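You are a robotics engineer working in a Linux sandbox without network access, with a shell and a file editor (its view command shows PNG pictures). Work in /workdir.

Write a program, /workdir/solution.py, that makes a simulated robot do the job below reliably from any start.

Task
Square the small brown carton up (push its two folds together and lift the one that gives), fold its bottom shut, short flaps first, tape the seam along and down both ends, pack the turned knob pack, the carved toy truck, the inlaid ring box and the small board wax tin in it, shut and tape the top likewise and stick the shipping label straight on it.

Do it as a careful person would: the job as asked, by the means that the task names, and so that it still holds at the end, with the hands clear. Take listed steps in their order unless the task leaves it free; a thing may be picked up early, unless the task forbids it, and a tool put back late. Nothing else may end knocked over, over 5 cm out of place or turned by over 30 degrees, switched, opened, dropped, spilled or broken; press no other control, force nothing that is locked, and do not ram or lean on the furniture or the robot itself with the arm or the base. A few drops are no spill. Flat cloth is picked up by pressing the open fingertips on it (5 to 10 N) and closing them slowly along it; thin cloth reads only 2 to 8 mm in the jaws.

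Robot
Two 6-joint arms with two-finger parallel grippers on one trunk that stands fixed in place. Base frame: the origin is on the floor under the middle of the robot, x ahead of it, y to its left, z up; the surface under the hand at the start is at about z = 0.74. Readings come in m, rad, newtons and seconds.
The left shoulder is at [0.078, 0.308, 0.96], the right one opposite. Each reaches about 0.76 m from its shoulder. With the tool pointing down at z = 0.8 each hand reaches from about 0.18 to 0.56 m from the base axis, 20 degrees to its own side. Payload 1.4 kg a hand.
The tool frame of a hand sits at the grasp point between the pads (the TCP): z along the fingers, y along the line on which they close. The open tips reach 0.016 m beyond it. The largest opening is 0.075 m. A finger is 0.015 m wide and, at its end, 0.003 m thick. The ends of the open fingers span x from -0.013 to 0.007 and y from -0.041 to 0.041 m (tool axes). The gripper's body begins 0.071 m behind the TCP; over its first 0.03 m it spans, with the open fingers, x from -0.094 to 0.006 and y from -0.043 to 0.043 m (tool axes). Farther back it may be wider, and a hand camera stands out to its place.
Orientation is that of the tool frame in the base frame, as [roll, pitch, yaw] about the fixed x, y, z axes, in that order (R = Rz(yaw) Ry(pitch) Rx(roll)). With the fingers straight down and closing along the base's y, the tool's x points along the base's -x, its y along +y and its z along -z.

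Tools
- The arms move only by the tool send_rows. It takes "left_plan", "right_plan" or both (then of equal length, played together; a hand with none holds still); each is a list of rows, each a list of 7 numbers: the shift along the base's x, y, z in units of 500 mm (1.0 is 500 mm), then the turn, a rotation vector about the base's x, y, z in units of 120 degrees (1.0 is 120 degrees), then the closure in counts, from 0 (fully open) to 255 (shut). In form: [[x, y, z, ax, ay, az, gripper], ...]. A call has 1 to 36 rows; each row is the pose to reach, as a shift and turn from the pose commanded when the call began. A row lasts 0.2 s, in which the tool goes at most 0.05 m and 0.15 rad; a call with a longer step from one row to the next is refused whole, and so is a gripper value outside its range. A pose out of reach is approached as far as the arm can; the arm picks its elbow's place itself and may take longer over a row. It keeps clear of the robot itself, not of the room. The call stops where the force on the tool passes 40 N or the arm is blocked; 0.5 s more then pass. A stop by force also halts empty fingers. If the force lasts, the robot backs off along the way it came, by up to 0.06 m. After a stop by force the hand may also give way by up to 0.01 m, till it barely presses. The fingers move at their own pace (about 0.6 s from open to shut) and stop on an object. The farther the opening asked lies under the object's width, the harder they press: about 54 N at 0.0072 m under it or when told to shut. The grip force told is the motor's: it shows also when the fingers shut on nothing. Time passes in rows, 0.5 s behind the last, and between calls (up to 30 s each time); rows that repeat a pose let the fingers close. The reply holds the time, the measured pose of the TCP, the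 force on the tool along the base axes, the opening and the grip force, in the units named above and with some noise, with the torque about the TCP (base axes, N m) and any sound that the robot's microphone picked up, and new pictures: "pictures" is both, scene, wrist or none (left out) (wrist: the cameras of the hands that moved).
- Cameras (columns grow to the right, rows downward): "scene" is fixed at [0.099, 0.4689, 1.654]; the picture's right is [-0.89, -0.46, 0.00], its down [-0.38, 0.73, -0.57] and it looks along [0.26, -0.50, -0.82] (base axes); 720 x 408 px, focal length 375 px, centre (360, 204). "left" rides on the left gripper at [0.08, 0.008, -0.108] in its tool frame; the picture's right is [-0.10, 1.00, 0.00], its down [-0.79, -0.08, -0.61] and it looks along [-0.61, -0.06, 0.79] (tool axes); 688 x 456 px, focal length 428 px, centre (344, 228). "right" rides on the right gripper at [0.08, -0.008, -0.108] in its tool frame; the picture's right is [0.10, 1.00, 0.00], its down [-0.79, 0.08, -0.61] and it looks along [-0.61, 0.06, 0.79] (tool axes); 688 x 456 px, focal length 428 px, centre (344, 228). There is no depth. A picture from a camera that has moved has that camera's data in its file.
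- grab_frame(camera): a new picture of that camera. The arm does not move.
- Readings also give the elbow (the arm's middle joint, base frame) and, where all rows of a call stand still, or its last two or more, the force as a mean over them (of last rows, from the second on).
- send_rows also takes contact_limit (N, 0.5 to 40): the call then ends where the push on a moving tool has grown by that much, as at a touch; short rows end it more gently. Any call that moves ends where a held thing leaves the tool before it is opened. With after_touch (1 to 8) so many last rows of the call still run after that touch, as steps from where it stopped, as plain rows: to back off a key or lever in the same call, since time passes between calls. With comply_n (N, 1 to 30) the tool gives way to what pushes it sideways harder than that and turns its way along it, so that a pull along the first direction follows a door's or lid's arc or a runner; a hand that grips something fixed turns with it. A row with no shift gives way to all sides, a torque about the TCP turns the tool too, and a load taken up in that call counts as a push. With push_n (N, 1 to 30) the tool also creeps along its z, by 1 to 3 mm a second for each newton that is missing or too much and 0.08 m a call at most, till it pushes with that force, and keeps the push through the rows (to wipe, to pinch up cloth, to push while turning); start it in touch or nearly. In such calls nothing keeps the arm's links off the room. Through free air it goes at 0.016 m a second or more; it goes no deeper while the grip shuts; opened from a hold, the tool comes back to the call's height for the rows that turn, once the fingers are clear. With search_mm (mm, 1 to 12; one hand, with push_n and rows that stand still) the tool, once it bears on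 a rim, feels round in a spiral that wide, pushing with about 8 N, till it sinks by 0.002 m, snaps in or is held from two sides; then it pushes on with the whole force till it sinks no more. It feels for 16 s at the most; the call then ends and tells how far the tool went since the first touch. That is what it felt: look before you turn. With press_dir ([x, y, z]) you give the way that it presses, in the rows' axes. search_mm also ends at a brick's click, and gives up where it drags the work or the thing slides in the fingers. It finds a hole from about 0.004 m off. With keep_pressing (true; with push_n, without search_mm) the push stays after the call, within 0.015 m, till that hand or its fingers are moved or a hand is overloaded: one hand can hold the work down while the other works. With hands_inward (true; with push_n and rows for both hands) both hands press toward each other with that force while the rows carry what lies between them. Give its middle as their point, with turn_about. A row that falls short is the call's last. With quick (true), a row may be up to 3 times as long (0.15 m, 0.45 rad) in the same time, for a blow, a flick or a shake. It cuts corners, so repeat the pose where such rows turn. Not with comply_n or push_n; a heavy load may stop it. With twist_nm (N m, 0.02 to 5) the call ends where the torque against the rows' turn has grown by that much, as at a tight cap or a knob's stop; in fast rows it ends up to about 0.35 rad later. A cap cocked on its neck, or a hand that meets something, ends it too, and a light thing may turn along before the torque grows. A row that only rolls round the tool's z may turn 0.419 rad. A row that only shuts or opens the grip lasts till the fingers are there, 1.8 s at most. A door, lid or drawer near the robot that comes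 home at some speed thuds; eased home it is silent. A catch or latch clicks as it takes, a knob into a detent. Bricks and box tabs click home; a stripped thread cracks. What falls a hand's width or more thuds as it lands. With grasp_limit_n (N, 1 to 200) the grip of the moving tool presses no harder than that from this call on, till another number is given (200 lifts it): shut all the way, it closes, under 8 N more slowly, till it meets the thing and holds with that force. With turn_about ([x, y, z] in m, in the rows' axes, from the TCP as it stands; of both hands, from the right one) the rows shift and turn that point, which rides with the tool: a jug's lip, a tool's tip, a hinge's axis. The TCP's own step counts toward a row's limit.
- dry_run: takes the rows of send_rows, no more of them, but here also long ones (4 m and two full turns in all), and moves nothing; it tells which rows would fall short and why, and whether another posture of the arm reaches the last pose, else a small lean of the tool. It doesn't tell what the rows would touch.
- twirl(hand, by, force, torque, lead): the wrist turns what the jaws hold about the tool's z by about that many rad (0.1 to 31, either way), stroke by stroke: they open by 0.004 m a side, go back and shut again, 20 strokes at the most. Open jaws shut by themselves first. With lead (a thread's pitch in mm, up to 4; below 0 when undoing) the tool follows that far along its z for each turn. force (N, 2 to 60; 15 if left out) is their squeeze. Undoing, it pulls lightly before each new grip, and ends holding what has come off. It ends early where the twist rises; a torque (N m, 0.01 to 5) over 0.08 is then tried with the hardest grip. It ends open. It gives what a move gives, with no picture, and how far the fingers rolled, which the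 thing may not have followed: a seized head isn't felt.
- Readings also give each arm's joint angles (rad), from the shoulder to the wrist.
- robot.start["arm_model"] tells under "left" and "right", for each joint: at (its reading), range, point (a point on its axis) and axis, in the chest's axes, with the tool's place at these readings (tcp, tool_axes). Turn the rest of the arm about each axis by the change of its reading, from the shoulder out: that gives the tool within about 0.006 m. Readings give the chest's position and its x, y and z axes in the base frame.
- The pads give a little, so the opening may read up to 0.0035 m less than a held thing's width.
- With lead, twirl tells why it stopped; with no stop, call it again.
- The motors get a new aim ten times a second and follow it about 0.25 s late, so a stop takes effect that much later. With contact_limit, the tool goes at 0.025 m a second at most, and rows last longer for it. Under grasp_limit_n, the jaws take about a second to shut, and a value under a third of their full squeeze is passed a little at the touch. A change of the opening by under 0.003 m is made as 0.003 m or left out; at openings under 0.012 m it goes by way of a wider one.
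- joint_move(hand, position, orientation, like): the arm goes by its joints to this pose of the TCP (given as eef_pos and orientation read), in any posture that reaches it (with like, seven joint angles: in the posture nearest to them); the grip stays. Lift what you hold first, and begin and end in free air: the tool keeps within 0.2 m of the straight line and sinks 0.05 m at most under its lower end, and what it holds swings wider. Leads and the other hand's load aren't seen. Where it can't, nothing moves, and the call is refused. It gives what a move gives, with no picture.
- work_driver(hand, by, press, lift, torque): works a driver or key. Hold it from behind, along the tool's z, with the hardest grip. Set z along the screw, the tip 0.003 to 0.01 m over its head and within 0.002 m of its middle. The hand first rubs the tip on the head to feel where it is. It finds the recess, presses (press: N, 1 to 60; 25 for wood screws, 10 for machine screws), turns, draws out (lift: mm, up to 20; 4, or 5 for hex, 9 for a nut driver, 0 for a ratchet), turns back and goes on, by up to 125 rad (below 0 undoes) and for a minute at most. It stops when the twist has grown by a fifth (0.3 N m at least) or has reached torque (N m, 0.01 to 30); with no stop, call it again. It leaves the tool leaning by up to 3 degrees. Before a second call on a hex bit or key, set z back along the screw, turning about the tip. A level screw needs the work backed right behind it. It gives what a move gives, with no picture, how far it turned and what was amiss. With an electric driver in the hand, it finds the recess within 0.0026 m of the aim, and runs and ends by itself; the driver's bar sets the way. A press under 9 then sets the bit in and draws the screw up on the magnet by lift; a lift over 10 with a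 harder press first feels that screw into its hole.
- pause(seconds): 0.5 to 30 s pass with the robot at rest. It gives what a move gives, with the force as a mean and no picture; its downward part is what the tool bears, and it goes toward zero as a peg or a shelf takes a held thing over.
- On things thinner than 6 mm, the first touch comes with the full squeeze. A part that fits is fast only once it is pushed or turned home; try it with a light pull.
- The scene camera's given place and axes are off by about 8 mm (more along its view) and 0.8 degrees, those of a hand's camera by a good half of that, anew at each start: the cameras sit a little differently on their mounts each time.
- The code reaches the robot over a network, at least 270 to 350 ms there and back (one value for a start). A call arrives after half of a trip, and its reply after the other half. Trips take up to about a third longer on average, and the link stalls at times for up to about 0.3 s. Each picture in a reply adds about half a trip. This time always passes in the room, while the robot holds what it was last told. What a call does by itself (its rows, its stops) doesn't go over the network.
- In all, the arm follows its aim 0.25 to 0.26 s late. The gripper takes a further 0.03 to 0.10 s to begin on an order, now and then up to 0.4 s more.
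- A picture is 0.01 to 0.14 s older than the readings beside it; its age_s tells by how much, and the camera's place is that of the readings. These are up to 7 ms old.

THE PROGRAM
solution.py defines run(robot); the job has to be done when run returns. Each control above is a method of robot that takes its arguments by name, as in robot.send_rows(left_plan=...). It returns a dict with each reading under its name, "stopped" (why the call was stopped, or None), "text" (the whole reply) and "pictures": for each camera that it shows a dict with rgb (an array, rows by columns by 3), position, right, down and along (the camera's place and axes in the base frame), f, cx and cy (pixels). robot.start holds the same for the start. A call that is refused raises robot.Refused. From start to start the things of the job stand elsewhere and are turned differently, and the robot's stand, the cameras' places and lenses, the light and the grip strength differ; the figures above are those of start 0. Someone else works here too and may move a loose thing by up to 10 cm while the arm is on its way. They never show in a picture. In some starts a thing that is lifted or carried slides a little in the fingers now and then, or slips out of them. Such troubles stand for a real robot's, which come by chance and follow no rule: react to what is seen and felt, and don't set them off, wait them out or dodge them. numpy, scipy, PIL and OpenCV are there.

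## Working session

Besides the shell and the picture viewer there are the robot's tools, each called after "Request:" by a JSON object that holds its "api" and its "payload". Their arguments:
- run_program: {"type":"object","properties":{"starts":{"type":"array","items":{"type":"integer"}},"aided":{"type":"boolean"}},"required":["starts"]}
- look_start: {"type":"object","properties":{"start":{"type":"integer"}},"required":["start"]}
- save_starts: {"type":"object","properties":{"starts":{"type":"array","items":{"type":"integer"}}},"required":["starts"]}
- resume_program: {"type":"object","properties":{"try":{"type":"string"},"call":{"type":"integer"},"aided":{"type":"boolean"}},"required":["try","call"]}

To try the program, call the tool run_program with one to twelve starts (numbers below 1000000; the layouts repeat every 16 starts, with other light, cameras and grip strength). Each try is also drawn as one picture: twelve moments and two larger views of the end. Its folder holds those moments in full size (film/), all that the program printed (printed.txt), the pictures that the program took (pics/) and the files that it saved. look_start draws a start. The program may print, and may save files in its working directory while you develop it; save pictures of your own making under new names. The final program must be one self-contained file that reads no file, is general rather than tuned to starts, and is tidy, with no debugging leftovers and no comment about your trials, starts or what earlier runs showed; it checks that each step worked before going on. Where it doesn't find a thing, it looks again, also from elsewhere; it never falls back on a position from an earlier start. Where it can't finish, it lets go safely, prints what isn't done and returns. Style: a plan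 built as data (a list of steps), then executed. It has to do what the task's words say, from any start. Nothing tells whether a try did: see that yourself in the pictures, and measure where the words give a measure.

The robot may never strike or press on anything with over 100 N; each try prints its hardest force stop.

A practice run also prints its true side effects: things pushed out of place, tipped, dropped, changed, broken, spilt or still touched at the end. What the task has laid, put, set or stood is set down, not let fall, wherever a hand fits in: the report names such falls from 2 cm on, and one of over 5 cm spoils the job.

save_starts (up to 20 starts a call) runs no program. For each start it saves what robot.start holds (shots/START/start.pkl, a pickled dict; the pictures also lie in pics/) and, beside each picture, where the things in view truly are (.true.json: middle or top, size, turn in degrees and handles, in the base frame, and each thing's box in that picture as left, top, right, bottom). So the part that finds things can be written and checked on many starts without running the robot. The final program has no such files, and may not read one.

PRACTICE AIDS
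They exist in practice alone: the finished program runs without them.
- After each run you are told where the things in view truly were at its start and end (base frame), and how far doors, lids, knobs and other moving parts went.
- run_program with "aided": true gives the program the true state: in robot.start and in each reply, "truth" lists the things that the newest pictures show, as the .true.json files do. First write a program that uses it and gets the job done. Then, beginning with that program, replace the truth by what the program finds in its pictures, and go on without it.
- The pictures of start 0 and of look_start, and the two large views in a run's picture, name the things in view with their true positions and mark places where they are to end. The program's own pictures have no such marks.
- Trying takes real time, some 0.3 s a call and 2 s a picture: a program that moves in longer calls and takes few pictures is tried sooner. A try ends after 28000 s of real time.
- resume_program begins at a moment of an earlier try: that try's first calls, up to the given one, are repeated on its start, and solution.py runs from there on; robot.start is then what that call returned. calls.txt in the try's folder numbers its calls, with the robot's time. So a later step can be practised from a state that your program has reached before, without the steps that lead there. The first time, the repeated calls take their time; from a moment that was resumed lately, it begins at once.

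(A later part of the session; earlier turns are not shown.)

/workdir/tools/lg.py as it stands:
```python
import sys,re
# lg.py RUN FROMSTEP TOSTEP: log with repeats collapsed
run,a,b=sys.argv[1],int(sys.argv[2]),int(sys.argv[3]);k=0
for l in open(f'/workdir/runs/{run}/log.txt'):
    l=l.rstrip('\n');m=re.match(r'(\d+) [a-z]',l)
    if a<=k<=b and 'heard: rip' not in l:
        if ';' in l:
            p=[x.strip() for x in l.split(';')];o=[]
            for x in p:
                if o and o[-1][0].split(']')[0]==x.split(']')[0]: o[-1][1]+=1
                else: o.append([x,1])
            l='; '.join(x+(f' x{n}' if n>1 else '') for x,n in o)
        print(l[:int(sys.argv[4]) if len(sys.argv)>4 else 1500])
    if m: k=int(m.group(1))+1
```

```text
truly, at the start (base frame, m): turned knob pack middle [0.455, 0.115, 0.758], turned -174.0 degrees; small brown carton inside top [0.275, -0.224, 0.818], turned -85.0 degrees; carved toy truck middle [0.394, 0.197, 0.759], turned -9.0 degrees; inlaid ring box middle [0.397, -0.007, 0.759], turned 8.0 degrees; small board wax tin middle [0.55, 0.129, 0.755], turned 169.0 degrees; shipping label middle [0.543, -0.017, 0.815], turned -75.0 degrees; small brown carton left wall middle [0.317, -0.185, 0.748], turned to 2.0 degrees (shut 90.0, open 0.0); small brown carton left bottom flap middle [0.232, -0.192, 0.748], turned to 0.0 degrees (shut 90.0, open 0.0); small brown carton front bottom flap middle [0.231, -0.227, 0.742], turned to 0.0 degrees (shut 90.0, open 0.0); small brown carton left top flap middle [0.402, -0.178, 0.748], turned to 0.0 degrees (shut 90.0, open 0.0); small brown carton front top flap middle [0.408, -0.213, 0.742], turned to 0.0 degrees (shut 90.0, open 0.0); small brown carton back wall middle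 [0.332, -0.37, 0.751], turned to 178.0 degrees (shut 90.0, open 0.0); small brown carton back bottom flap middle [0.243, -0.377, 0.751], turned to 0.0 degrees (shut 90.0, open 0.0); small brown carton back top flap middle [0.42, -0.362, 0.751], turned to 0.0 degrees (shut 90.0, open 0.0); label feeder middle [0.568, -0.01, 0.777], turned -75.0 degrees
truly, at the end (base frame, m): small brown carton middle [0.446, -0.101, 0.792], turned -38.0 degrees; shipping label middle [0.396, -0.164, 0.845], turned -129.0 degrees; small brown carton back wall middle [0.354, -0.224, 0.792], turned to 91.4 degrees (shut 90.0, open 0.0); small brown carton back top flap middle [0.377, -0.194, 0.843], turned to 90.2 degrees (shut 90.0, open 0.0); small brown carton right top flap middle [0.458, -0.208, 0.839], turned to 90.0 degrees (shut 90.0, open 0.0); small brown carton left top flap middle [0.342, -0.117, 0.839], turned to 90.6 degrees (shut 90.0, open 0.0); small brown carton back bottom flap middle [0.377, -0.194, 0.742], turned to 90.0 degrees (shut 90.0, open 0.0); small brown carton right wall middle [0.488, -0.231, 0.792], turned to 88.6 degrees (shut 90.0, open 0.0); red tape gun middle [0.483, -0.616, 0.769], turned 3.0 degrees; small brown carton front top flap middle [0.422, -0.131, 0.843], turned to 90.3 degrees (shut 90.0, open 0.0); small brown carton left wall middle [0.312, -0.094, 0.792], turned to 88.6 degrees (shut 90.0, open 0.0)
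truly, parts that move: small brown carton left wall turns from 90 (shut) to 0 (open) degrees: 2 at the start, 2 to 135 on the way, 88.6 at the end; small brown carton left bottom flap turns from 90 (shut) to 0 (open) degrees: 0 at the start, 0 to 153.5 on the way, 89.8 at the end; small brown carton front bottom flap turns from 90 (shut) to 0 (open) degrees: 0 at the start, -2.6 to 90.4 on the way, 90 at the end; small brown carton left top flap turns from 90 (shut) to 0 (open) degrees: 0 at the start, 0 to 150.9 on the way, 90.6 at the end; small brown carton front top flap turns from 90 (shut) to 0 (open) degrees: 0 at the start, -15.5 to 90.4 on the way, 90.3 at the end; small brown carton back wall turns from 90 (shut) to 0 (open) degrees: 178 at the start, 45 to 178 on the way, 91.4 at the end; small brown carton back bottom flap turns from 90 (shut) to 0 (open) degrees: 0 at the start, -8.8 to 90.4 on the way, 90 at the end; small brown carton back top flap turns from 90 (shut) to 0 (open) degrees: 0 at the start, -0.7 to 90.4 on the way, 90.2 at the end
done

start 96: the program ran to its end; ended at 1915 s after 793 calls; force stops 0; side effects: none; picture: runs/103_start96/film.png
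truly, at the start (base frame, m): small brown carton middle [0.506, -0.221, 0.742], turned -89.0 degrees; turned knob pack middle [0.447, 0.208, 0.758], turned -175.0 degrees; small brown carton inside top [0.461, -0.222, 0.818], turned -89.0 degrees; carved toy truck middle [0.492, 0.017, 0.759], turned 97.0 degrees; inlaid ring box middle [0.363, -0.055, 0.759], turned -13.0 degrees; small board wax tin middle [0.323, 0.085, 0.755], turned -37.0 degrees; shipping label middle [0.594, 0.043, 0.815], turned -102.0 degrees; small brown carton left bottom flap middle [0.42, -0.188, 0.748], turned to 0.0 degrees (shut 90.0, open 0.0); small brown carton front bottom flap middle [0.417, -0.223, 0.742], turned to 0.0 degrees (shut 90.0, open 0.0); small brown carton left wall middle [0.505, -0.186, 0.748], turned to 2.0 degrees (shut 90.0, open 0.0); small brown carton back bottom flap middle [0.42, -0.373, 0.751], turned to 0.0 degrees (shut 90.0, open 0.0); small brown carton back wall middle [0.509, -0.371, 0.751], turned to 178.0 degrees (shut 90.0, open 0.0); small brown carton left top flap middle [0.59, -0.184, 0.748], turned to 0.0 degrees (shut 90.0, open 0.0); small brown carton front top flap middle [0.595, -0.219, 0.742], turned to 0.0 degrees (shut 90.0, open 0.0); small brown carton back top flap middle [0.598, -0.369, 0.751], turned to 0.0 degrees (shut 90.0, open 0.0); label feeder middle [0.619, 0.038, 0.777], turned -102.0 degrees
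truly, at the end (base frame, m): small brown carton middle [0.45, -0.056, 0.792], turned -39.0 degrees; shipping label middle [0.404, -0.116, 0.845], turned -128.0 degrees; small brown carton back wall middle [0.357, -0.178, 0.792], turned to 92.3 degrees (shut 90.0, open 0.0); small brown carton back top flap middle [0.382, -0.148, 0.843], turned to 90.2 degrees (shut 90.0, open 0.0); red tape gun middle [0.483, -0.606, 0.769], turned 28.0 degrees; small brown carton right top flap middle [0.46, -0.164, 0.839], turned to 90.0 degrees (shut 90.0, open 0.0); small brown carton right wall middle [0.49, -0.188, 0.792], turned to 87.7 degrees (shut 90.0, open 0.0); small brown carton left top flap middle [0.348, -0.069, 0.837], turned to 92.6 degrees (shut 90.0, open 0.0); small brown carton front top flap middle [0.426, -0.085, 0.843], turned to 90.3 degrees (shut 90.0, open 0.0); small brown carton left wall middle [0.317, -0.046, 0.792], turned to 87.7 degrees (shut 90.0, open 0.0)
truly, parts that move: small brown carton left bottom flap turns from 90 (shut) to 0 (open) degrees: 0 at the start, 0 to 150.2 on the way, 89.7 at the end; small brown carton front bottom flap turns from 90 (shut) to 0 (open) degrees: 0 at the start, -2 to 90.4 on the way, 90 at the end; small brown carton left wall turns from 90 (shut) to 0 (open) degrees: 2 at the start, 2 to 135 on the way, 87.7 at the end; small brown carton back bottom flap turns from 90 (shut) to 0 (open) degrees: 0 at the start, -9.5 to 90.4 on the way, 90 at the end; small brown carton back wall turns from 90 (shut) to 0 (open) degrees: 178 at the start, 45 to 178 on the way, 92.3 at the end; small brown carton left top flap turns from 90 (shut) to 0 (open) degrees: 0 at the start, 0 to 153.7 on the way, 92.6 at the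 end; small brown carton front top flap turns from 90 (shut) to 0 (open) degrees: 0 at the start, -13.4 to 90.4 on the way, 90.3 at the end; small brown carton back top flap turns from 90 (shut) to 0 (open) degrees: 0 at the start, 0 to 90.4 on the way, 90.2 at the end
done

start 102: the program ran to its end; ended at 1961 s after 792 calls; force stops 0; side effects: none; picture: runs/103_start102/film.png
truly, at the start (base frame, m): turned knob pack middle [0.58, 0.222, 0.758], turned -155.0 degrees; small brown carton inside top [0.393, -0.169, 0.818], turned -28.0 degrees; carved toy truck middle [0.362, 0.194, 0.759], turned -80.0 degrees; inlaid ring box middle [0.465, 0.209, 0.759], turned 36.0 degrees; small board wax tin middle [0.345, 0.081, 0.755], turned -18.0 degrees; shipping label middle [0.529, 0.071, 0.815], turned -108.0 degrees; small brown carton left bottom flap middle [0.343, -0.188, 0.748], turned to 0.0 degrees (shut 90.0, open 0.0); small brown carton front bottom flap middle [0.373, -0.208, 0.742], turned to 0.0 degrees (shut 90.0, open 0.0); small brown carton left wall middle [0.383, -0.113, 0.748], turned to 2.0 degrees (shut 90.0, open 0.0); small brown carton left top flap middle [0.422, -0.037, 0.748], turned to 0.0 degrees (shut 90.0, open 0.0); small brown carton front top flap middle [0.455, -0.05, 0.742], turned to 0.0 degrees (shut 90.0, open 0.0); small brown carton back bottom flap middle [0.506, -0.277, 0.751], turned to 0.0 degrees (shut 90.0, open 0.0); small brown carton back wall middle [0.547, -0.198, 0.751], turned to 178.0 degrees (shut 90.0, open 0.0); small brown carton back top flap middle [0.588, -0.119, 0.751], turned to 0.0 degrees (shut 90.0, open 0.0); label feeder middle [0.554, 0.063, 0.777], turned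 -108.0 degrees; red tape gun middle [0.483, -0.541, 0.769], turned 7.0 degrees
truly, at the end (base frame, m): small brown carton middle [0.471, -0.097, 0.792], turned -35.0 degrees; shipping label middle [0.429, -0.162, 0.845], turned -123.0 degrees; small brown carton back wall middle [0.384, -0.224, 0.792], turned to 90.1 degrees (shut 90.0, open 0.0); small brown carton back top flap middle [0.405, -0.192, 0.843], turned to 90.2 degrees (shut 90.0, open 0.0); red tape gun middle [0.481, -0.54, 0.769], turned 7.0 degrees; small brown carton right top flap middle [0.488, -0.202, 0.839], turned to 89.9 degrees (shut 90.0, open 0.0); small brown carton left top flap middle [0.367, -0.118, 0.839], turned to 90.3 degrees (shut 90.0, open 0.0); small brown carton back bottom flap middle [0.405, -0.192, 0.742], turned to 90.0 degrees (shut 90.0, open 0.0); small brown carton right wall middle [0.519, -0.224, 0.792], turned to 89.9 degrees (shut 90.0, open 0.0); small brown carton front top flap middle [0.449, -0.128, 0.843], turned to 90.2 degrees (shut 90.0, open 0.0); small brown carton left wall middle [0.335, -0.097, 0.792], turned to 89.9 degrees (shut 90.0, open 0.0)
truly, parts that move: small brown carton left bottom flap turns from 90 (shut) to 0 (open) degrees: 0 at the start, 0 to 155.2 on the way, 89.9 at the end; small brown carton front bottom flap turns from 90 (shut) to 0 (open) degrees: 0 at the start, -2.3 to 90.6 on the way, 90 at the end; small brown carton left wall turns from 90 (shut) to 0 (open) degrees: 2 at the start, 2 to 135 on the way, 89.9 at the end; small brown carton left top flap turns from 90 (shut) to 0 (open) degrees: 0 at the start, -0.6 to 151.3 on the way, 90.3 at the end; small brown carton front top flap turns from 90 (shut) to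 0 (open) degrees: 0 at the start, -19.9 to 90.3 on the way, 90.2 at the end; small brown carton back bottom flap turns from 90 (shut) to 0 (open) degrees: 0 at the start, -8.7 to 90.5 on the way, 90 at the end; small brown carton back wall turns from 90 (shut) to 0 (open) degrees: 178 at the start, 45 to 178 on the way, 90.1 at the end; small brown carton back top flap turns from 90 (shut) to 0 (open) degrees: 0 at the start, 0 to 90.4 on the way, 90.2 at the end
done

start 103: the program ran to its end; ended at 2007 s after 794 calls; force stops 0; side effects: none; picture: runs/103_start103/film.png
truly, at the start (base frame, m): small brown carton middle [0.423, -0.136, 0.742], turned -75.0 degrees; turned knob pack middle [0.542, 0.285, 0.758], turned -17.0 degrees; small brown carton inside top [0.38, -0.148, 0.818], turned -75.0 degrees; carved toy truck middle [0.421, 0.213, 0.759], turned -109.0 degrees; inlaid ring box middle [0.456, 0.074, 0.759], turned -75.0 degrees; small board wax tin middle [0.356, 0.052, 0.755], turned -132.0 degrees; shipping label middle [0.64, 0.112, 0.815], turned -67.0 degrees; small brown carton left bottom flap middle [0.332, -0.125, 0.748], turned to 0.0 degrees (shut 90.0, open 0.0); small brown carton front bottom flap middle [0.338, -0.16, 0.742], turned to 0.0 degrees (shut 90.0, open 0.0); small brown carton left wall middle [0.414, -0.102, 0.748], turned to 2.0 degrees (shut 90.0, open 0.0); small brown carton back bottom flap middle [0.378, -0.304, 0.751], turned to 0.0 degrees (shut 90.0, open 0.0); small brown carton left top flap middle [0.496, -0.079, 0.748], turned to 0.0 degrees (shut 90.0, open 0.0); small brown carton back wall middle [0.463, -0.28, 0.751], turned to 178.0 degrees (shut 90.0, open 0.0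); small brown carton front top flap middle [0.509, -0.112, 0.742], turned to 0.0 degrees (shut 90.0, open 0.0); small brown carton back top flap middle [0.549, -0.257, 0.751], turned to 0.0 degrees (shut 90.0, open 0.0)
truly, at the end (base frame, m): small brown carton middle [0.451, -0.051, 0.792], turned -37.0 degrees; shipping label middle [0.409, -0.116, 0.845], turned -126.0 degrees; small brown carton back wall middle [0.364, -0.178, 0.792], turned to 92.3 degrees (shut 90.0, open 0.0); small brown carton back top flap middle [0.387, -0.147, 0.843], turned to 90.2 degrees (shut 90.0, open 0.0); small brown carton right top flap middle [0.466, -0.159, 0.839], turned to 89.9 degrees (shut 90.0, open 0.0); small brown carton right wall middle [0.498, -0.181, 0.792], turned to 87.7 degrees (shut 90.0, open 0.0); red tape gun middle [0.576, -0.432, 0.769], turned 21.0 degrees; small brown carton left top flap middle [0.349, -0.069, 0.839], turned to 89.9 degrees (shut 90.0, open 0.0); small brown carton front top flap middle [0.429, -0.082, 0.843], turned to 90.2 degrees (shut 90.0, open 0.0); small brown carton left wall middle [0.318, -0.048, 0.792], turned to 87.7 degrees (shut 90.0, open 0.0)
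truly, parts that move: small brown carton left bottom flap turns from 90 (shut) to 0 (open) degrees: 0 at the start, 0 to 160.3 on the way, 89.7 at the end; small brown carton front bottom flap turns from 90 (shut) to 0 (open) degrees: 0 at the start, -2.9 to 90.5 on the way, 90.1 at the end; small brown carton left wall turns from 90 (shut) to 0 (open) degrees: 2 at the start, 2 to 135 on the way, 87.7 at the end; small brown carton back bottom flap turns from 90 (shut) to 0 (open) degrees: 0 at the start, -10.2 to 90.4 on the way, 90 at the end; small brown carton left top flap turns from 90 (shut) to 0 (open) degrees: 0 at the start, 0 to 148.5 on the way, 89.9 at the end; small brown carton back wall turns from 90 (shut) to 0 (open) degrees: 178 at the start, 45 to 178 on the way, 92.3 at the end; small brown carton front top flap turns from 90 (shut) to 0 (open) degrees: 0 at the start, -18.3 to 90.3 on the way, 90.2 at the end; small brown carton back top flap turns from 90 (shut) to 0 (open) degrees: 0 at the start, -0.2 to 90.3 on the way, 90.2 at the end
done

start 66: the program ran to its end; ended at 2106 s after 847 calls; force stops 0; side effects: none; picture: runs/103_start66/film.png
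truly, at the start (base frame, m): turned knob pack middle [0.403, 0.207, 0.758], turned 122.0 degrees; small brown carton inside top [0.483, -0.236, 0.818], turned -116.0 degrees; carved toy truck middle [0.49, 0.038, 0.759], turned -88.0 degrees; inlaid ring box middle [0.458, -0.061, 0.759], turned 90.0 degrees; small board wax tin middle [0.343, -0.04, 0.755], turned 71.0 degrees; shipping label middle [0.638, 0.081, 0.815], turned -111.0 degrees; small brown carton back bottom flap middle [0.378, -0.352, 0.751], turned to 0.0 degrees (shut 90.0, open 0.0); small brown carton front bottom flap middle [0.443, -0.217, 0.742], turned to 0.0 degrees (shut 90.0, open 0.0); small brown carton left bottom flap middle [0.462, -0.187, 0.748], turned to 0.0 degrees (shut 90.0, open 0.0); small brown carton back wall middle [0.458, -0.39, 0.751], turned to 178.0 degrees (shut 90.0, open 0.0); small brown carton left wall middle [0.538, -0.224, 0.748], turned to 2.0 degrees (shut 90.0, open 0.0); small brown carton back top flap middle [0.538, -0.429, 0.751], turned to 0.0 degrees (shut 90.0, open 0.0); small brown carton front top flap middle [0.603, -0.294, 0.742], turned to 0.0 degrees (shut 90.0, open 0.0); small brown carton left top flap middle [0.615, -0.26, 0.748], turned to 0.0 degrees (shut 90.0, open 0.0)
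truly, at the end (base frame, m): small brown carton middle [0.466, -0.083, 0.792], turned -43.0 degrees; shipping label middle [0.419, -0.14, 0.845], turned -132.0 degrees; small brown carton back wall middle [0.362, -0.196, 0.792], turned to 90.3 degrees (shut 90.0, open 0.0); small brown carton back top flap middle [0.388, -0.168, 0.843], turned to 90.2 degrees (shut 90.0, open 0.0); small brown carton right top flap middle [0.468, -0.19, 0.839], turned to 90.1 degrees (shut 90.0, open 0.0); small brown carton right wall middle [0.496, -0.215, 0.792], turned to 89.7 degrees (shut 90.0, open 0.0); small brown carton left top flap middle [0.36, -0.09, 0.838], turned to 91.3 degrees (shut 90.0, open 0.0); small brown carton front top flap middle [0.44, -0.111, 0.843], turned to 90.3 degrees (shut 90.0, open 0.0); small brown carton left wall middle [0.332, -0.064, 0.792], turned to 89.7 degrees (shut 90.0, open 0.0); red tape gun middle [0.573, -0.597, 0.769], turned -15.0 degrees
truly, parts that move: small brown carton back bottom flap turns from 90 (shut) to 0 (open) degrees: 0 at the start, -8.6 to 90.6 on the way, 90 at the end; small brown carton front bottom flap turns from 90 (shut) to 0 (open) degrees: 0 at the start, -1.5 to 90.5 on the way, 90.1 at the end; small brown carton left bottom flap turns from 90 (shut) to 0 (open) degrees: 0 at the start, 0 to 154.3 on the way, 89.8 at the end; small brown carton back wall turns from 90 (shut) to 0 (open) degrees: 178 at the start, 45 to 178 on the way, 90.3 at the end; small brown carton left wall turns from 90 (shut) to 0 (open) degrees: 2 at the start, 2 to 135 on the way, 89.7 at the end; small brown carton back top flap turns from 90 (shut) to 0 (open) degrees: 0 at the start, -0.3 to 90.4 on the way, 90.2 at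 the end; small brown carton front top flap turns from 90 (shut) to 0 (open) degrees: 0 at the start, -11.7 to 90.4 on the way, 90.3 at the end; small brown carton left top flap turns from 90 (shut) to 0 (open) degrees: 0 at the start, 0 to 151.2 on the way, 91.3 at the end
done
```

```bash
cd /workdir; ls; grep -n -E "TROUBLE|NOTE|FAILED" runs/103_start109/log.txt | cut -c1-250; ls runs/103_start109 runs/103_start109/film
```

```text
__pycache__
bak
fin
pics
runs
shots
solution.py
src
start0
tools
69:  [-6 -6] [-0.2 0.2] [1 1];  [11 13] [1.2 1.0] [3 2] 14 13;  [23 27] [1.1 0.9] [4 3] 25 27;  [36 38] [1.0 0.9] [3 2] 37 38;a2/9  [54 51] [0.8 0.8] [-1 1] 51 51;a6/5  [73 69] [0.7 0.5] [-6 -0] 69 69;a6/11  [86 87] [0.6 0.6] [-9 -3] 82 87;a6/6  [93 
97:  #242 NOTE stopped in row 1 (right hand): the held thing left the tool; the commanded pose is now the []
100:  TROUBLE #244 tape: the right hand was stopped on its way
103:  TROUBLE #275 tape: the gun is not to be seen
106:  TROUBLE #307 tape: the gun is not to be seen
109:  TROUBLE #335 tape: the gun is not to be seen
112:  TROUBLE #367 tape: the gun is not to be seen
115:FAILED 6 tape the bottom #379: the gun is not to be seen
runs/103_start109:
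calls.txt
fail.pkl
film
film.png
log.txt
pics
printed.txt
s1.pkl
s2.pkl
s3.pkl
s4.pkl
s5.pkl
s6.pkl
solution.py

runs/103_start109/film:
00_0s.png
01_47s.png
02_99s.png
03_176s.png
04_242s.png
05_334s.png
06_478s.png
07_659s.png
08_769s.png
09_845s.png
10_927s.png
11_989s.png
```

```bash
cd /workdir; for d in runs/103_*; do echo "== $d"; grep -E "TROUBLE|NOTE|FAILED" $d/log.txt | cut -c1-200; tail -1 $d/calls.txt | cut -c1-100; done; cat tools/clean.py
```

```text
== runs/103_start100
  #568 NOTE None ['right hand out of reach, approached as far as the arm can: row 25 (row 25: the arm would meet the other arm; short by 0.']
842 2058.3 s send_rows
== runs/103_start101
  #333 NOTE None ['left hand out of reach, approached as far as the arm can: row 12 (row 12: the arm would meet the other arm; short by 0.0']
  #335 NOTE None ['left hand out of reach, approached as far as the arm can: row 2 (row 2: the arm would meet the other arm; short by 0.005']
  #337 NOTE None ['left hand out of reach, approached as far as the arm can: row 8 (row 8: the arm would meet the other arm; short by 0.014']
  #339 NOTE None ['left hand out of reach, approached as far as the arm can: row 4 (row 4: the arm would meet the other arm; short by 0.009']
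  #341 NOTE None ['left hand out of reach, approached as far as the arm can: row 2 (row 2: the arm would meet the other arm; short by 0.007']
  #464 NOTE stopped in row 29 (right hand): the held thing left the tool; the commanded pose is now th []
841 2116.4 s send_rows
== runs/103_start102
792 1960.6 s send_rows
== runs/103_start103
794 2006.7 s send_rows
== runs/103_start107
720 1752.3 s send_rows
== runs/103_start109
  [-6 -6] [-0.2 0.2] [1 1];  [11 13] [1.2 1.0] [3 2] 14 13;  [23 27] [1.1 0.9] [4 3] 25 27;  [36 38] [1.0 0.9] [3 2] 37 38;a2/9  [54 51] [0.8 0.8] [-1 1] 51 51;a6/5  [73 69] [0.7 0.5] [-6 -0] 69 69;a6
  #242 NOTE stopped in row 1 (right hand): the held thing left the tool; the commanded pose is now the []
  TROUBLE #244 tape: the right hand was stopped on its way
  TROUBLE #275 tape: the gun is not to be seen
  TROUBLE #307 tape: the gun is not to be seen
  TROUBLE #335 tape: the gun is not to be seen
  TROUBLE #367 tape: the gun is not to be seen
FAILED 6 tape the bottom #379: the gun is not to be seen
379 988.2 s grab_frame
== runs/103_start115
  TROUBLE #706 label: the controller broke the call off; the robot may have moved
  #708 NOTE None ["left hand out of reach, approached as far as the arm can: row 6 (row 6: the arm can't take that pose from this posture; "]
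  TROUBLE #711 see_carton: the controller broke the call off; the robot may have moved
  #712 NOTE None ['left hand out of reach, approached as far as the arm can: row 5 (row 5: joint 6 at its end (1 is at the shoulder); short']
  TROUBLE #715 label: the controller broke the call off; the robot may have moved
  #717 NOTE None ['left hand out of reach, approached as far as the arm can: row 17 (row 17: joint 4 at its end (1 is at the shoulder); sho']
== runs/103_start66
847 2105.9 s send_rows
== runs/103_start96
793 1914.6 s send_rows
== runs/103_start97
  #411 NOTE None ['right hand out of reach, approached as far as the arm can: row 29 (row 29: the arm would meet the other arm; short by 0.']
  #469 NOTE stopped in row 5 (right hand): the held thing left the tool; the commanded pose is now the []
837 2080.5 s send_rows
== runs/103_start98
796 1949.7 s send_rows
== runs/103_start99
802 2005.9 s send_rows
# builds the final solution.py from fin/: drops the dev hooks and puts each statement on its own line
import ast, glob, re, sys
src = ''.join(open(f).read() for f in sorted(glob.glob('/workdir/fin/*.py')))
lines = [l for l in src.split('\n') if not re.match(r'\s*((job|self)\.log\w*\(|trace, job\.trace =|job\.trace =)', l)]
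src = '\n'.join(lines)
while True:
    lines = src.split('\n'); edits = {}
    for node in ast.walk(ast.parse(src)):
        for field in ('body', 'orelse'):
            body = getattr(node, field, None)
            if not isinstance(body, list) or not body: continue
            first = body[0]; head = lines[first.lineno - 1].encode()[:first.col_offset].decode()
            for a, b in zip(body, body[1:]):
                if a.end_lineno != b.lineno: continue
                if head.strip():
                    l = lines[first.lineno - 1]; pad = ' ' * (len(l) - len(l.lstrip()) + 4)
                    edits.setdefault(first.lineno, head.rstrip() + '\n' + pad + l[len(head):])
                else:
                    l = lines[b.lineno - 1]
                    edits.setdefault(b.lineno, l[:a.end_col_offset] + '\n' + head + l[b.col_offset:])
                break
    if not edits: break
    src = '\n'.join(edits.get(k + 1, l) for k, l in enumerate(lines))
src = re.sub(r'\n+(# -{20,} .*)\n+', r'\n\n\n\1\n\n', src)
assert not re.search(r'\bfmt\b|\.log_|\.trace|job\.n\b|open\(|pickle', src)
compile(src, 'solution.py', 'exec')
open(sys.argv[1] if len(sys.argv) > 1 else '/workdir/solution.py', 'w').write(src)
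print(len(src.split('\n')), 'lines, longest', max(map(len, src.split('\n'))), '; over 140:', sum(len(l) > 140 for l in src.split('\n')))tail: cannot open 'runs/103_start115/calls.txt' for reading: No such file or directory
```

```bash
cd /workdir; python3 tools/lg.py 103_start109 225 280 260; sed -n 236,250p runs/103_start109/calls.txt | cut -c1-200
```

```text
236 598.8 s send_rows
237 601.2 s send_rows
238 603.0 s send_rows
239 610.2 s send_rows
240 611.5 s send_rows
241 622.6 s send_rows
242 624.1 s send_rows
243 625.2 s joint_move
244 626.2 s joint_move
245 628.2 s send_rows
246 632.9 s send_rows
247 636.3 s send_rows
248 642.0 s send_rows
249 642.4 s grab_frame
250 649.1 s send_rows
```

View /workdir/runs/103_start109/film.png

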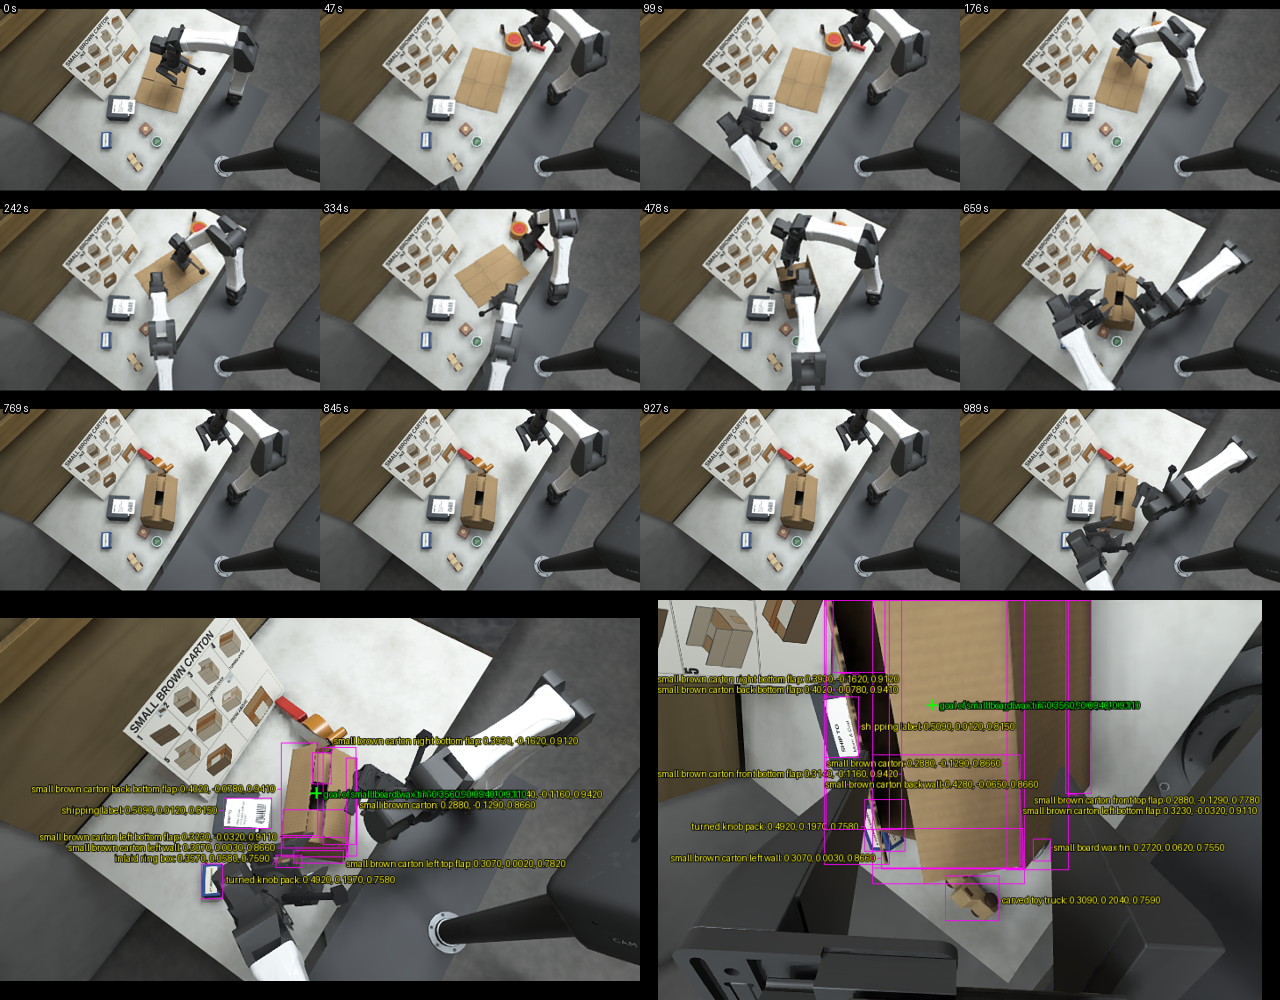

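```bash
cd /workdir; cat fin/h_carry.py
```

```text
# ---------------------------------------------------------------- carrying things

TAKEN_AT = {'knob pack': V(0, 0, 29), 'toy truck': V(0, 0, 31), 'ring box': V(0, 0, 29), 'wax tin': V(0, 0, 25), 'gun': V(-75, -18, 25)}
JAWS = {'knob pack': 48, 'toy truck': 28, 'ring box': 52, 'wax tin': 56, 'gun': 23}     # a thing's width between the pads, mm
GENTLE_SQUEEZE = 20     # N
HOPELESS = 14           # an awkwardness at which a move is not tried
WEIGHT = {'gun': (V(30, -5, 25), 4), **{name: (V(0, 0, 18), 1) for name in GOODS}}      # where its weight acts, and that weight


def grips(name, tilts, point=None):
    """The tool's places on a thing, at these tilts and from each side that the thing can be taken from."""
    point, sides = TAKEN_AT[name] if point is None else point, range(0, 360, np.clip(SYMMETRY[name], 30, 180))
    return [Frame(Rz(az * (name in GOODS)) @ point / 1000, tool(az, tilt)) for az in sides for tilt in tilts]


def grasp(spot, grip, gap=None, up=0):
    """The waypoint at which the hand has the grip on a thing at spot."""
    at = on_table(*spot)
    return Way(at(*grip.origin * 1000) + UP * up / 1000, at.R @ grip.R, gap, pt=ZERO)


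def wide(name): return min(JAWS[name] + 32, 75)
def eyeing(way): return way.but(p=way.p + UP * 0.03 + way.R @ V(0.04, 0, -0.07))


def awkwardness(room, hand, name, spot, grip):
    """How much stands against a hand taking a thing from spot, or leaving it there, with this grip."""
    way = grasp(spot, grip, wide(name))
    if way.solve(hand)[1] < 0: return 50
    points = way.p + hand_points(way.gap / 1000) @ way.R.T
    strain = [s for w in (way, way.back(50), eyeing(way)) for s in room.strain({hand: w}, shape(name, spot)[::2] * (name == 'gun'))]
    missed = sum(hand == other and norm(way.p - w.p) < 0.02 and norm(way.R - w.R) < 0.4 for other, w in room.missed)
    return norm(strain + [room.keeps(points[:len(FINGER)], 10), room.keeps(points[len(FINGER):], 28) / 2]) + 0.5 * (1 + way.R[2, 2]) + 3 * missed


def pick(job, name, choose):
    """Takes a thing up from the table. choose() gives the awkwardness, the hand, the grip and whatever goes with them."""
    sought = False
    for _ in range(7):
        cost, *choice = choose()
        if cost > HOPELESS:
            if job.find(name) > 0.01: continue
            raise Trouble(f'there is no way to move the {name}')
        hand, grip = choice[:2]; arm = job.arms[hand]
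        job.rest(OTHER[hand])
        job.go(hand, eyeing(grasp(job.spots[name], grip, 75)))
        spot = job.spot_of(name, [job.eyes.look(hand)], job.spots[name])
        sought = spot is None and not sought
        if sought: job.find(name)
        if sought or spot is not None and job.note(name, spot) > 0.02: continue
        way = grasp(job.spots[name], grip, wide(name))
        job.move({hand: way.back(45)}, hold=1); job.settle(hand)
        if job.move({hand: [way.back(k) for k in (34, 23, 13, 8, 4, 0)]}, hold=1) and norm(arm.pose(ZERO)[0] - way.p) < 0.012:
            job.move({hand: way.but(gap=0)}, hold=5, grasp_limit_n=FULL_SQUEEZE if name == 'gun' else GENTLE_SQUEEZE)
        if arm.opening == 0 and (abs(arm.gap - JAWS[name]) < 7 if name == 'gun' else arm.gap > 20):
            arm.load = grip.local(WEIGHT[name][0] / 1000) / 1000, WEIGHT[name][1]
            arm.held = grip.local(GUN_SKIN / 1000 if name == 'gun' else skin(shape(name, ZERO)) - UP * TABLE) / 1000
            job.holding[hand] = name, grip, job.spots[name]
            if job.withdraw({hand: way.but(gap=0).back(0, 55)}, hold=1) and arm.holds(): return choice
        else:
            job.missed.append((hand, way))
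        arm.release()
        job.move({hand: Way(gap=75)}, hold=2); job.withdraw({hand: way.but(gap=75).back(30, 45)})
    raise Trouble(f'the {name} cannot be picked up')


def lost(job, name, hand):
    """Whether a thing has slipped out of the hand. It is then taken to lie below that hand."""
    if job.arms[hand].holds(): return False
    job.arms[hand].release()
    job.spots[name] = V(*job.arms[hand].pose(ZERO)[0][:2], 0)
    return True


def bring(job, name, hand, way):
    """Takes the hand that holds a thing to a waypoint. False where the thing slipped out on the way."""
    try:
        job.go(hand, way, job.boxes(name), turn=0.1)
    except Trouble:
        if job.arms[hand].holds(): raise
    return not lost(job, name, hand)


def put(job, name, hand, grip, spot):
    """Sets the thing in a hand down at spot. False where it slipped out on the way."""
    if not bring(job, name, hand, grasp(spot, grip, up=45)): return False
    job.move({hand: grasp(spot, grip, up=12)}, step=15, hold=1); job.settle(hand)
    if lost(job, name, hand): return False
    job.arms[hand].release()
    job.move({hand: grasp(spot, grip, up=-1)}, step=5, hold=1)
    job.move({hand: grasp(spot, grip, wide(name))}, hold=3)
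    job.withdraw({hand: grasp(spot, grip).back(30, 35)})
    job.spots[name] = V(*spot)
    return True


def set_down(job, hand):
    """Sets the thing in a hand down where it was taken from."""
    name, grip, spot = job.holding[hand]
    if not put(job, name, hand, grip, spot): job.find(name)


def carry(job, name, choose):
    """Moves a thing. choose() gives the awkwardness, the hand, the grip and the spot to take it to."""
    for _ in range(4):
        if put(job, name, *pick(job, name, choose)): return
        job.find(name)
    raise Trouble(f'the {name} keeps slipping')


def free_spots(job, name, about, yaws, points=np.zeros((0, 3))):
    """Spots on the table where a thing stands clear of the others and of the points: nearest to about first, tight ones last."""
    others, (right, left), tight = job.boxes(name), job.sides, []
    places = itertools.product(np.arange(job.near + 0.035, 0.64, 0.02), np.arange(right + 0.04, left - 0.035, 0.02))
    for (x, y), yaw in itertools.product(sorted(places, key=lambda place: norm(place - about[:2]))[:400], yaws):
        own = shape(name, (x, y, yaw)); edges = skin(own[:1])
        if max(job.near - edges[:, 0].min(), right - edges[:, 1].min(), edges[:, 1].max() - left) > -0.005: continue
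        clear = distance(skin(own), others).min()
        if clear > 0.012 and distance(points, own).min(initial=1) > 0.028:
            if clear > 0.025: yield V(x, y, yaw)
            else: tight.append(V(x, y, yaw))
    yield from tight


def best_move(job, name, spots, further=lambda spot: 0):
    """The least awkwardness, and its hand, grip and spot, for moving a thing to one of the spots; earlier ones are preferred.

    further(spot) is the awkwardness of what is to be done with the thing from there.
    """
    room, best = job.room(name), (40,)
    hands, tilts = (['right'], range(-50, 51, 10)) if name == 'gun' else (HANDS, range(-30, 41, 10))
    takes = sorted(((awkwardness(room, hand, name, job.spots[name], grip), hand, grip) for hand in hands for grip in grips(name, tilts)), key=lambda t: t[0])
    for k, spot in enumerate(spots):
        if k * 0.004 + takes[0][0] > best[0] - 0.3: break
        place, move = k * 0.004 + 3 * math.exp((job.near - spot[0]) / 0.03), (best[0],)
        for cost, hand, grip in takes:
            if place + cost < min(move[0], HOPELESS):
                move = min(move, (place + cost + awkwardness(room, hand, name, spot, grip), hand, grip, spot), key=lambda m: m[0])
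        if move[1:]: best = min(best, (move[0] + further(spot), *move[1:]), key=lambda m: m[0])
    job.log_choice(name, best)
    return best


def taking_later(job, name):
    """A function of a spot: how awkward it will be to take one of the goods from there when the carton stands ready for it."""
    room = job.room('carton', 'gun', *GOODS)
    room.boxes += Carton(job.layout.standing, False, 90, lower=[90] * 4).boxes()
    return lambda spot: min(awkwardness(room, hand, name, spot, grip) for hand in HANDS for grip in grips(name, (0, 20, 40)))


def clear_away(job, points, names):
    """Moves those of the named things away that stand among the points, or that could not be taken from their spots later."""
    for name in sorted(set(names) & set(job.spots), key=lambda name: -job.spots[name][1]):
        spot = job.spots[name]
        if name == 'gun': about, yaws, later = spot - V(0, 0.05, 0), (40, 20, 0, -20), lambda spot: 0
        else: about, yaws, later = spot + V(0, 0.05, 0), (*spot[2] + V(0, 45, -45, 90, -90), 0, 90), taking_later(job, name)
        def choose(): return best_move(job, name, free_spots(job, name, about, yaws, points), later)

        if distance(points, shape(name, spot)).min() < 0.02 or (later(spot) > 8 and choose()[0] < 6):
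            carry(job, name, choose)
            job.rest()


def move_gun(job, yaw, spots, further=lambda spot: 0):
    """Carries the gun to one of spots(), which are turned to about yaw. Where one grip will not do, it stops half way."""
    def direct(): return best_move(job, 'gun', spots(), further)
    def half_way():
        turn = job.spots['gun'][2] + wrap(yaw - job.spots['gun'][2]) / 2
        return best_move(job, 'gun', free_spots(job, 'gun', V(0.42, -0.5), turn + V(0, 25, -25)))

    if direct()[0] > 8 and half_way()[0] < direct()[0] - 4: carry(job, 'gun', half_way)
    carry(job, 'gun', direct)


def lay_gun_ready(job):
    """Turns the gun on the table so that the right hand can take the grip for taping."""
    def regrip(spot): return awkwardness(job.room('gun'), 'right', 'gun', spot, GUN_GRIP)
    if regrip(job.spots['gun']) > 1.5:
        points = Sweep(*job.layout.to_come(job.carton)).points
        move_gun(job, 50, lambda: free_spots(job, 'gun', V(0.38, -0.56), (50, 35, 65), points), regrip)


def return_gun(job):
    """Puts the gun back where it lay at first."""
    def at_home(spot): return norm(spot[:2] - job.gun_home[:2]) < 0.03 and abs(wrap(spot[2] - job.gun_home[2])) < 17
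    def spots(): return filter(at_home, itertools.chain([job.gun_home], free_spots(job, 'gun', job.gun_home, job.gun_home[2] + V(0, 12, -12))))
    for _ in range(3):
        job.find('gun')
        if at_home(job.spots['gun']): return
        move_gun(job, job.gun_home[2], spots)
    raise Trouble('the gun is not back in its place')
```

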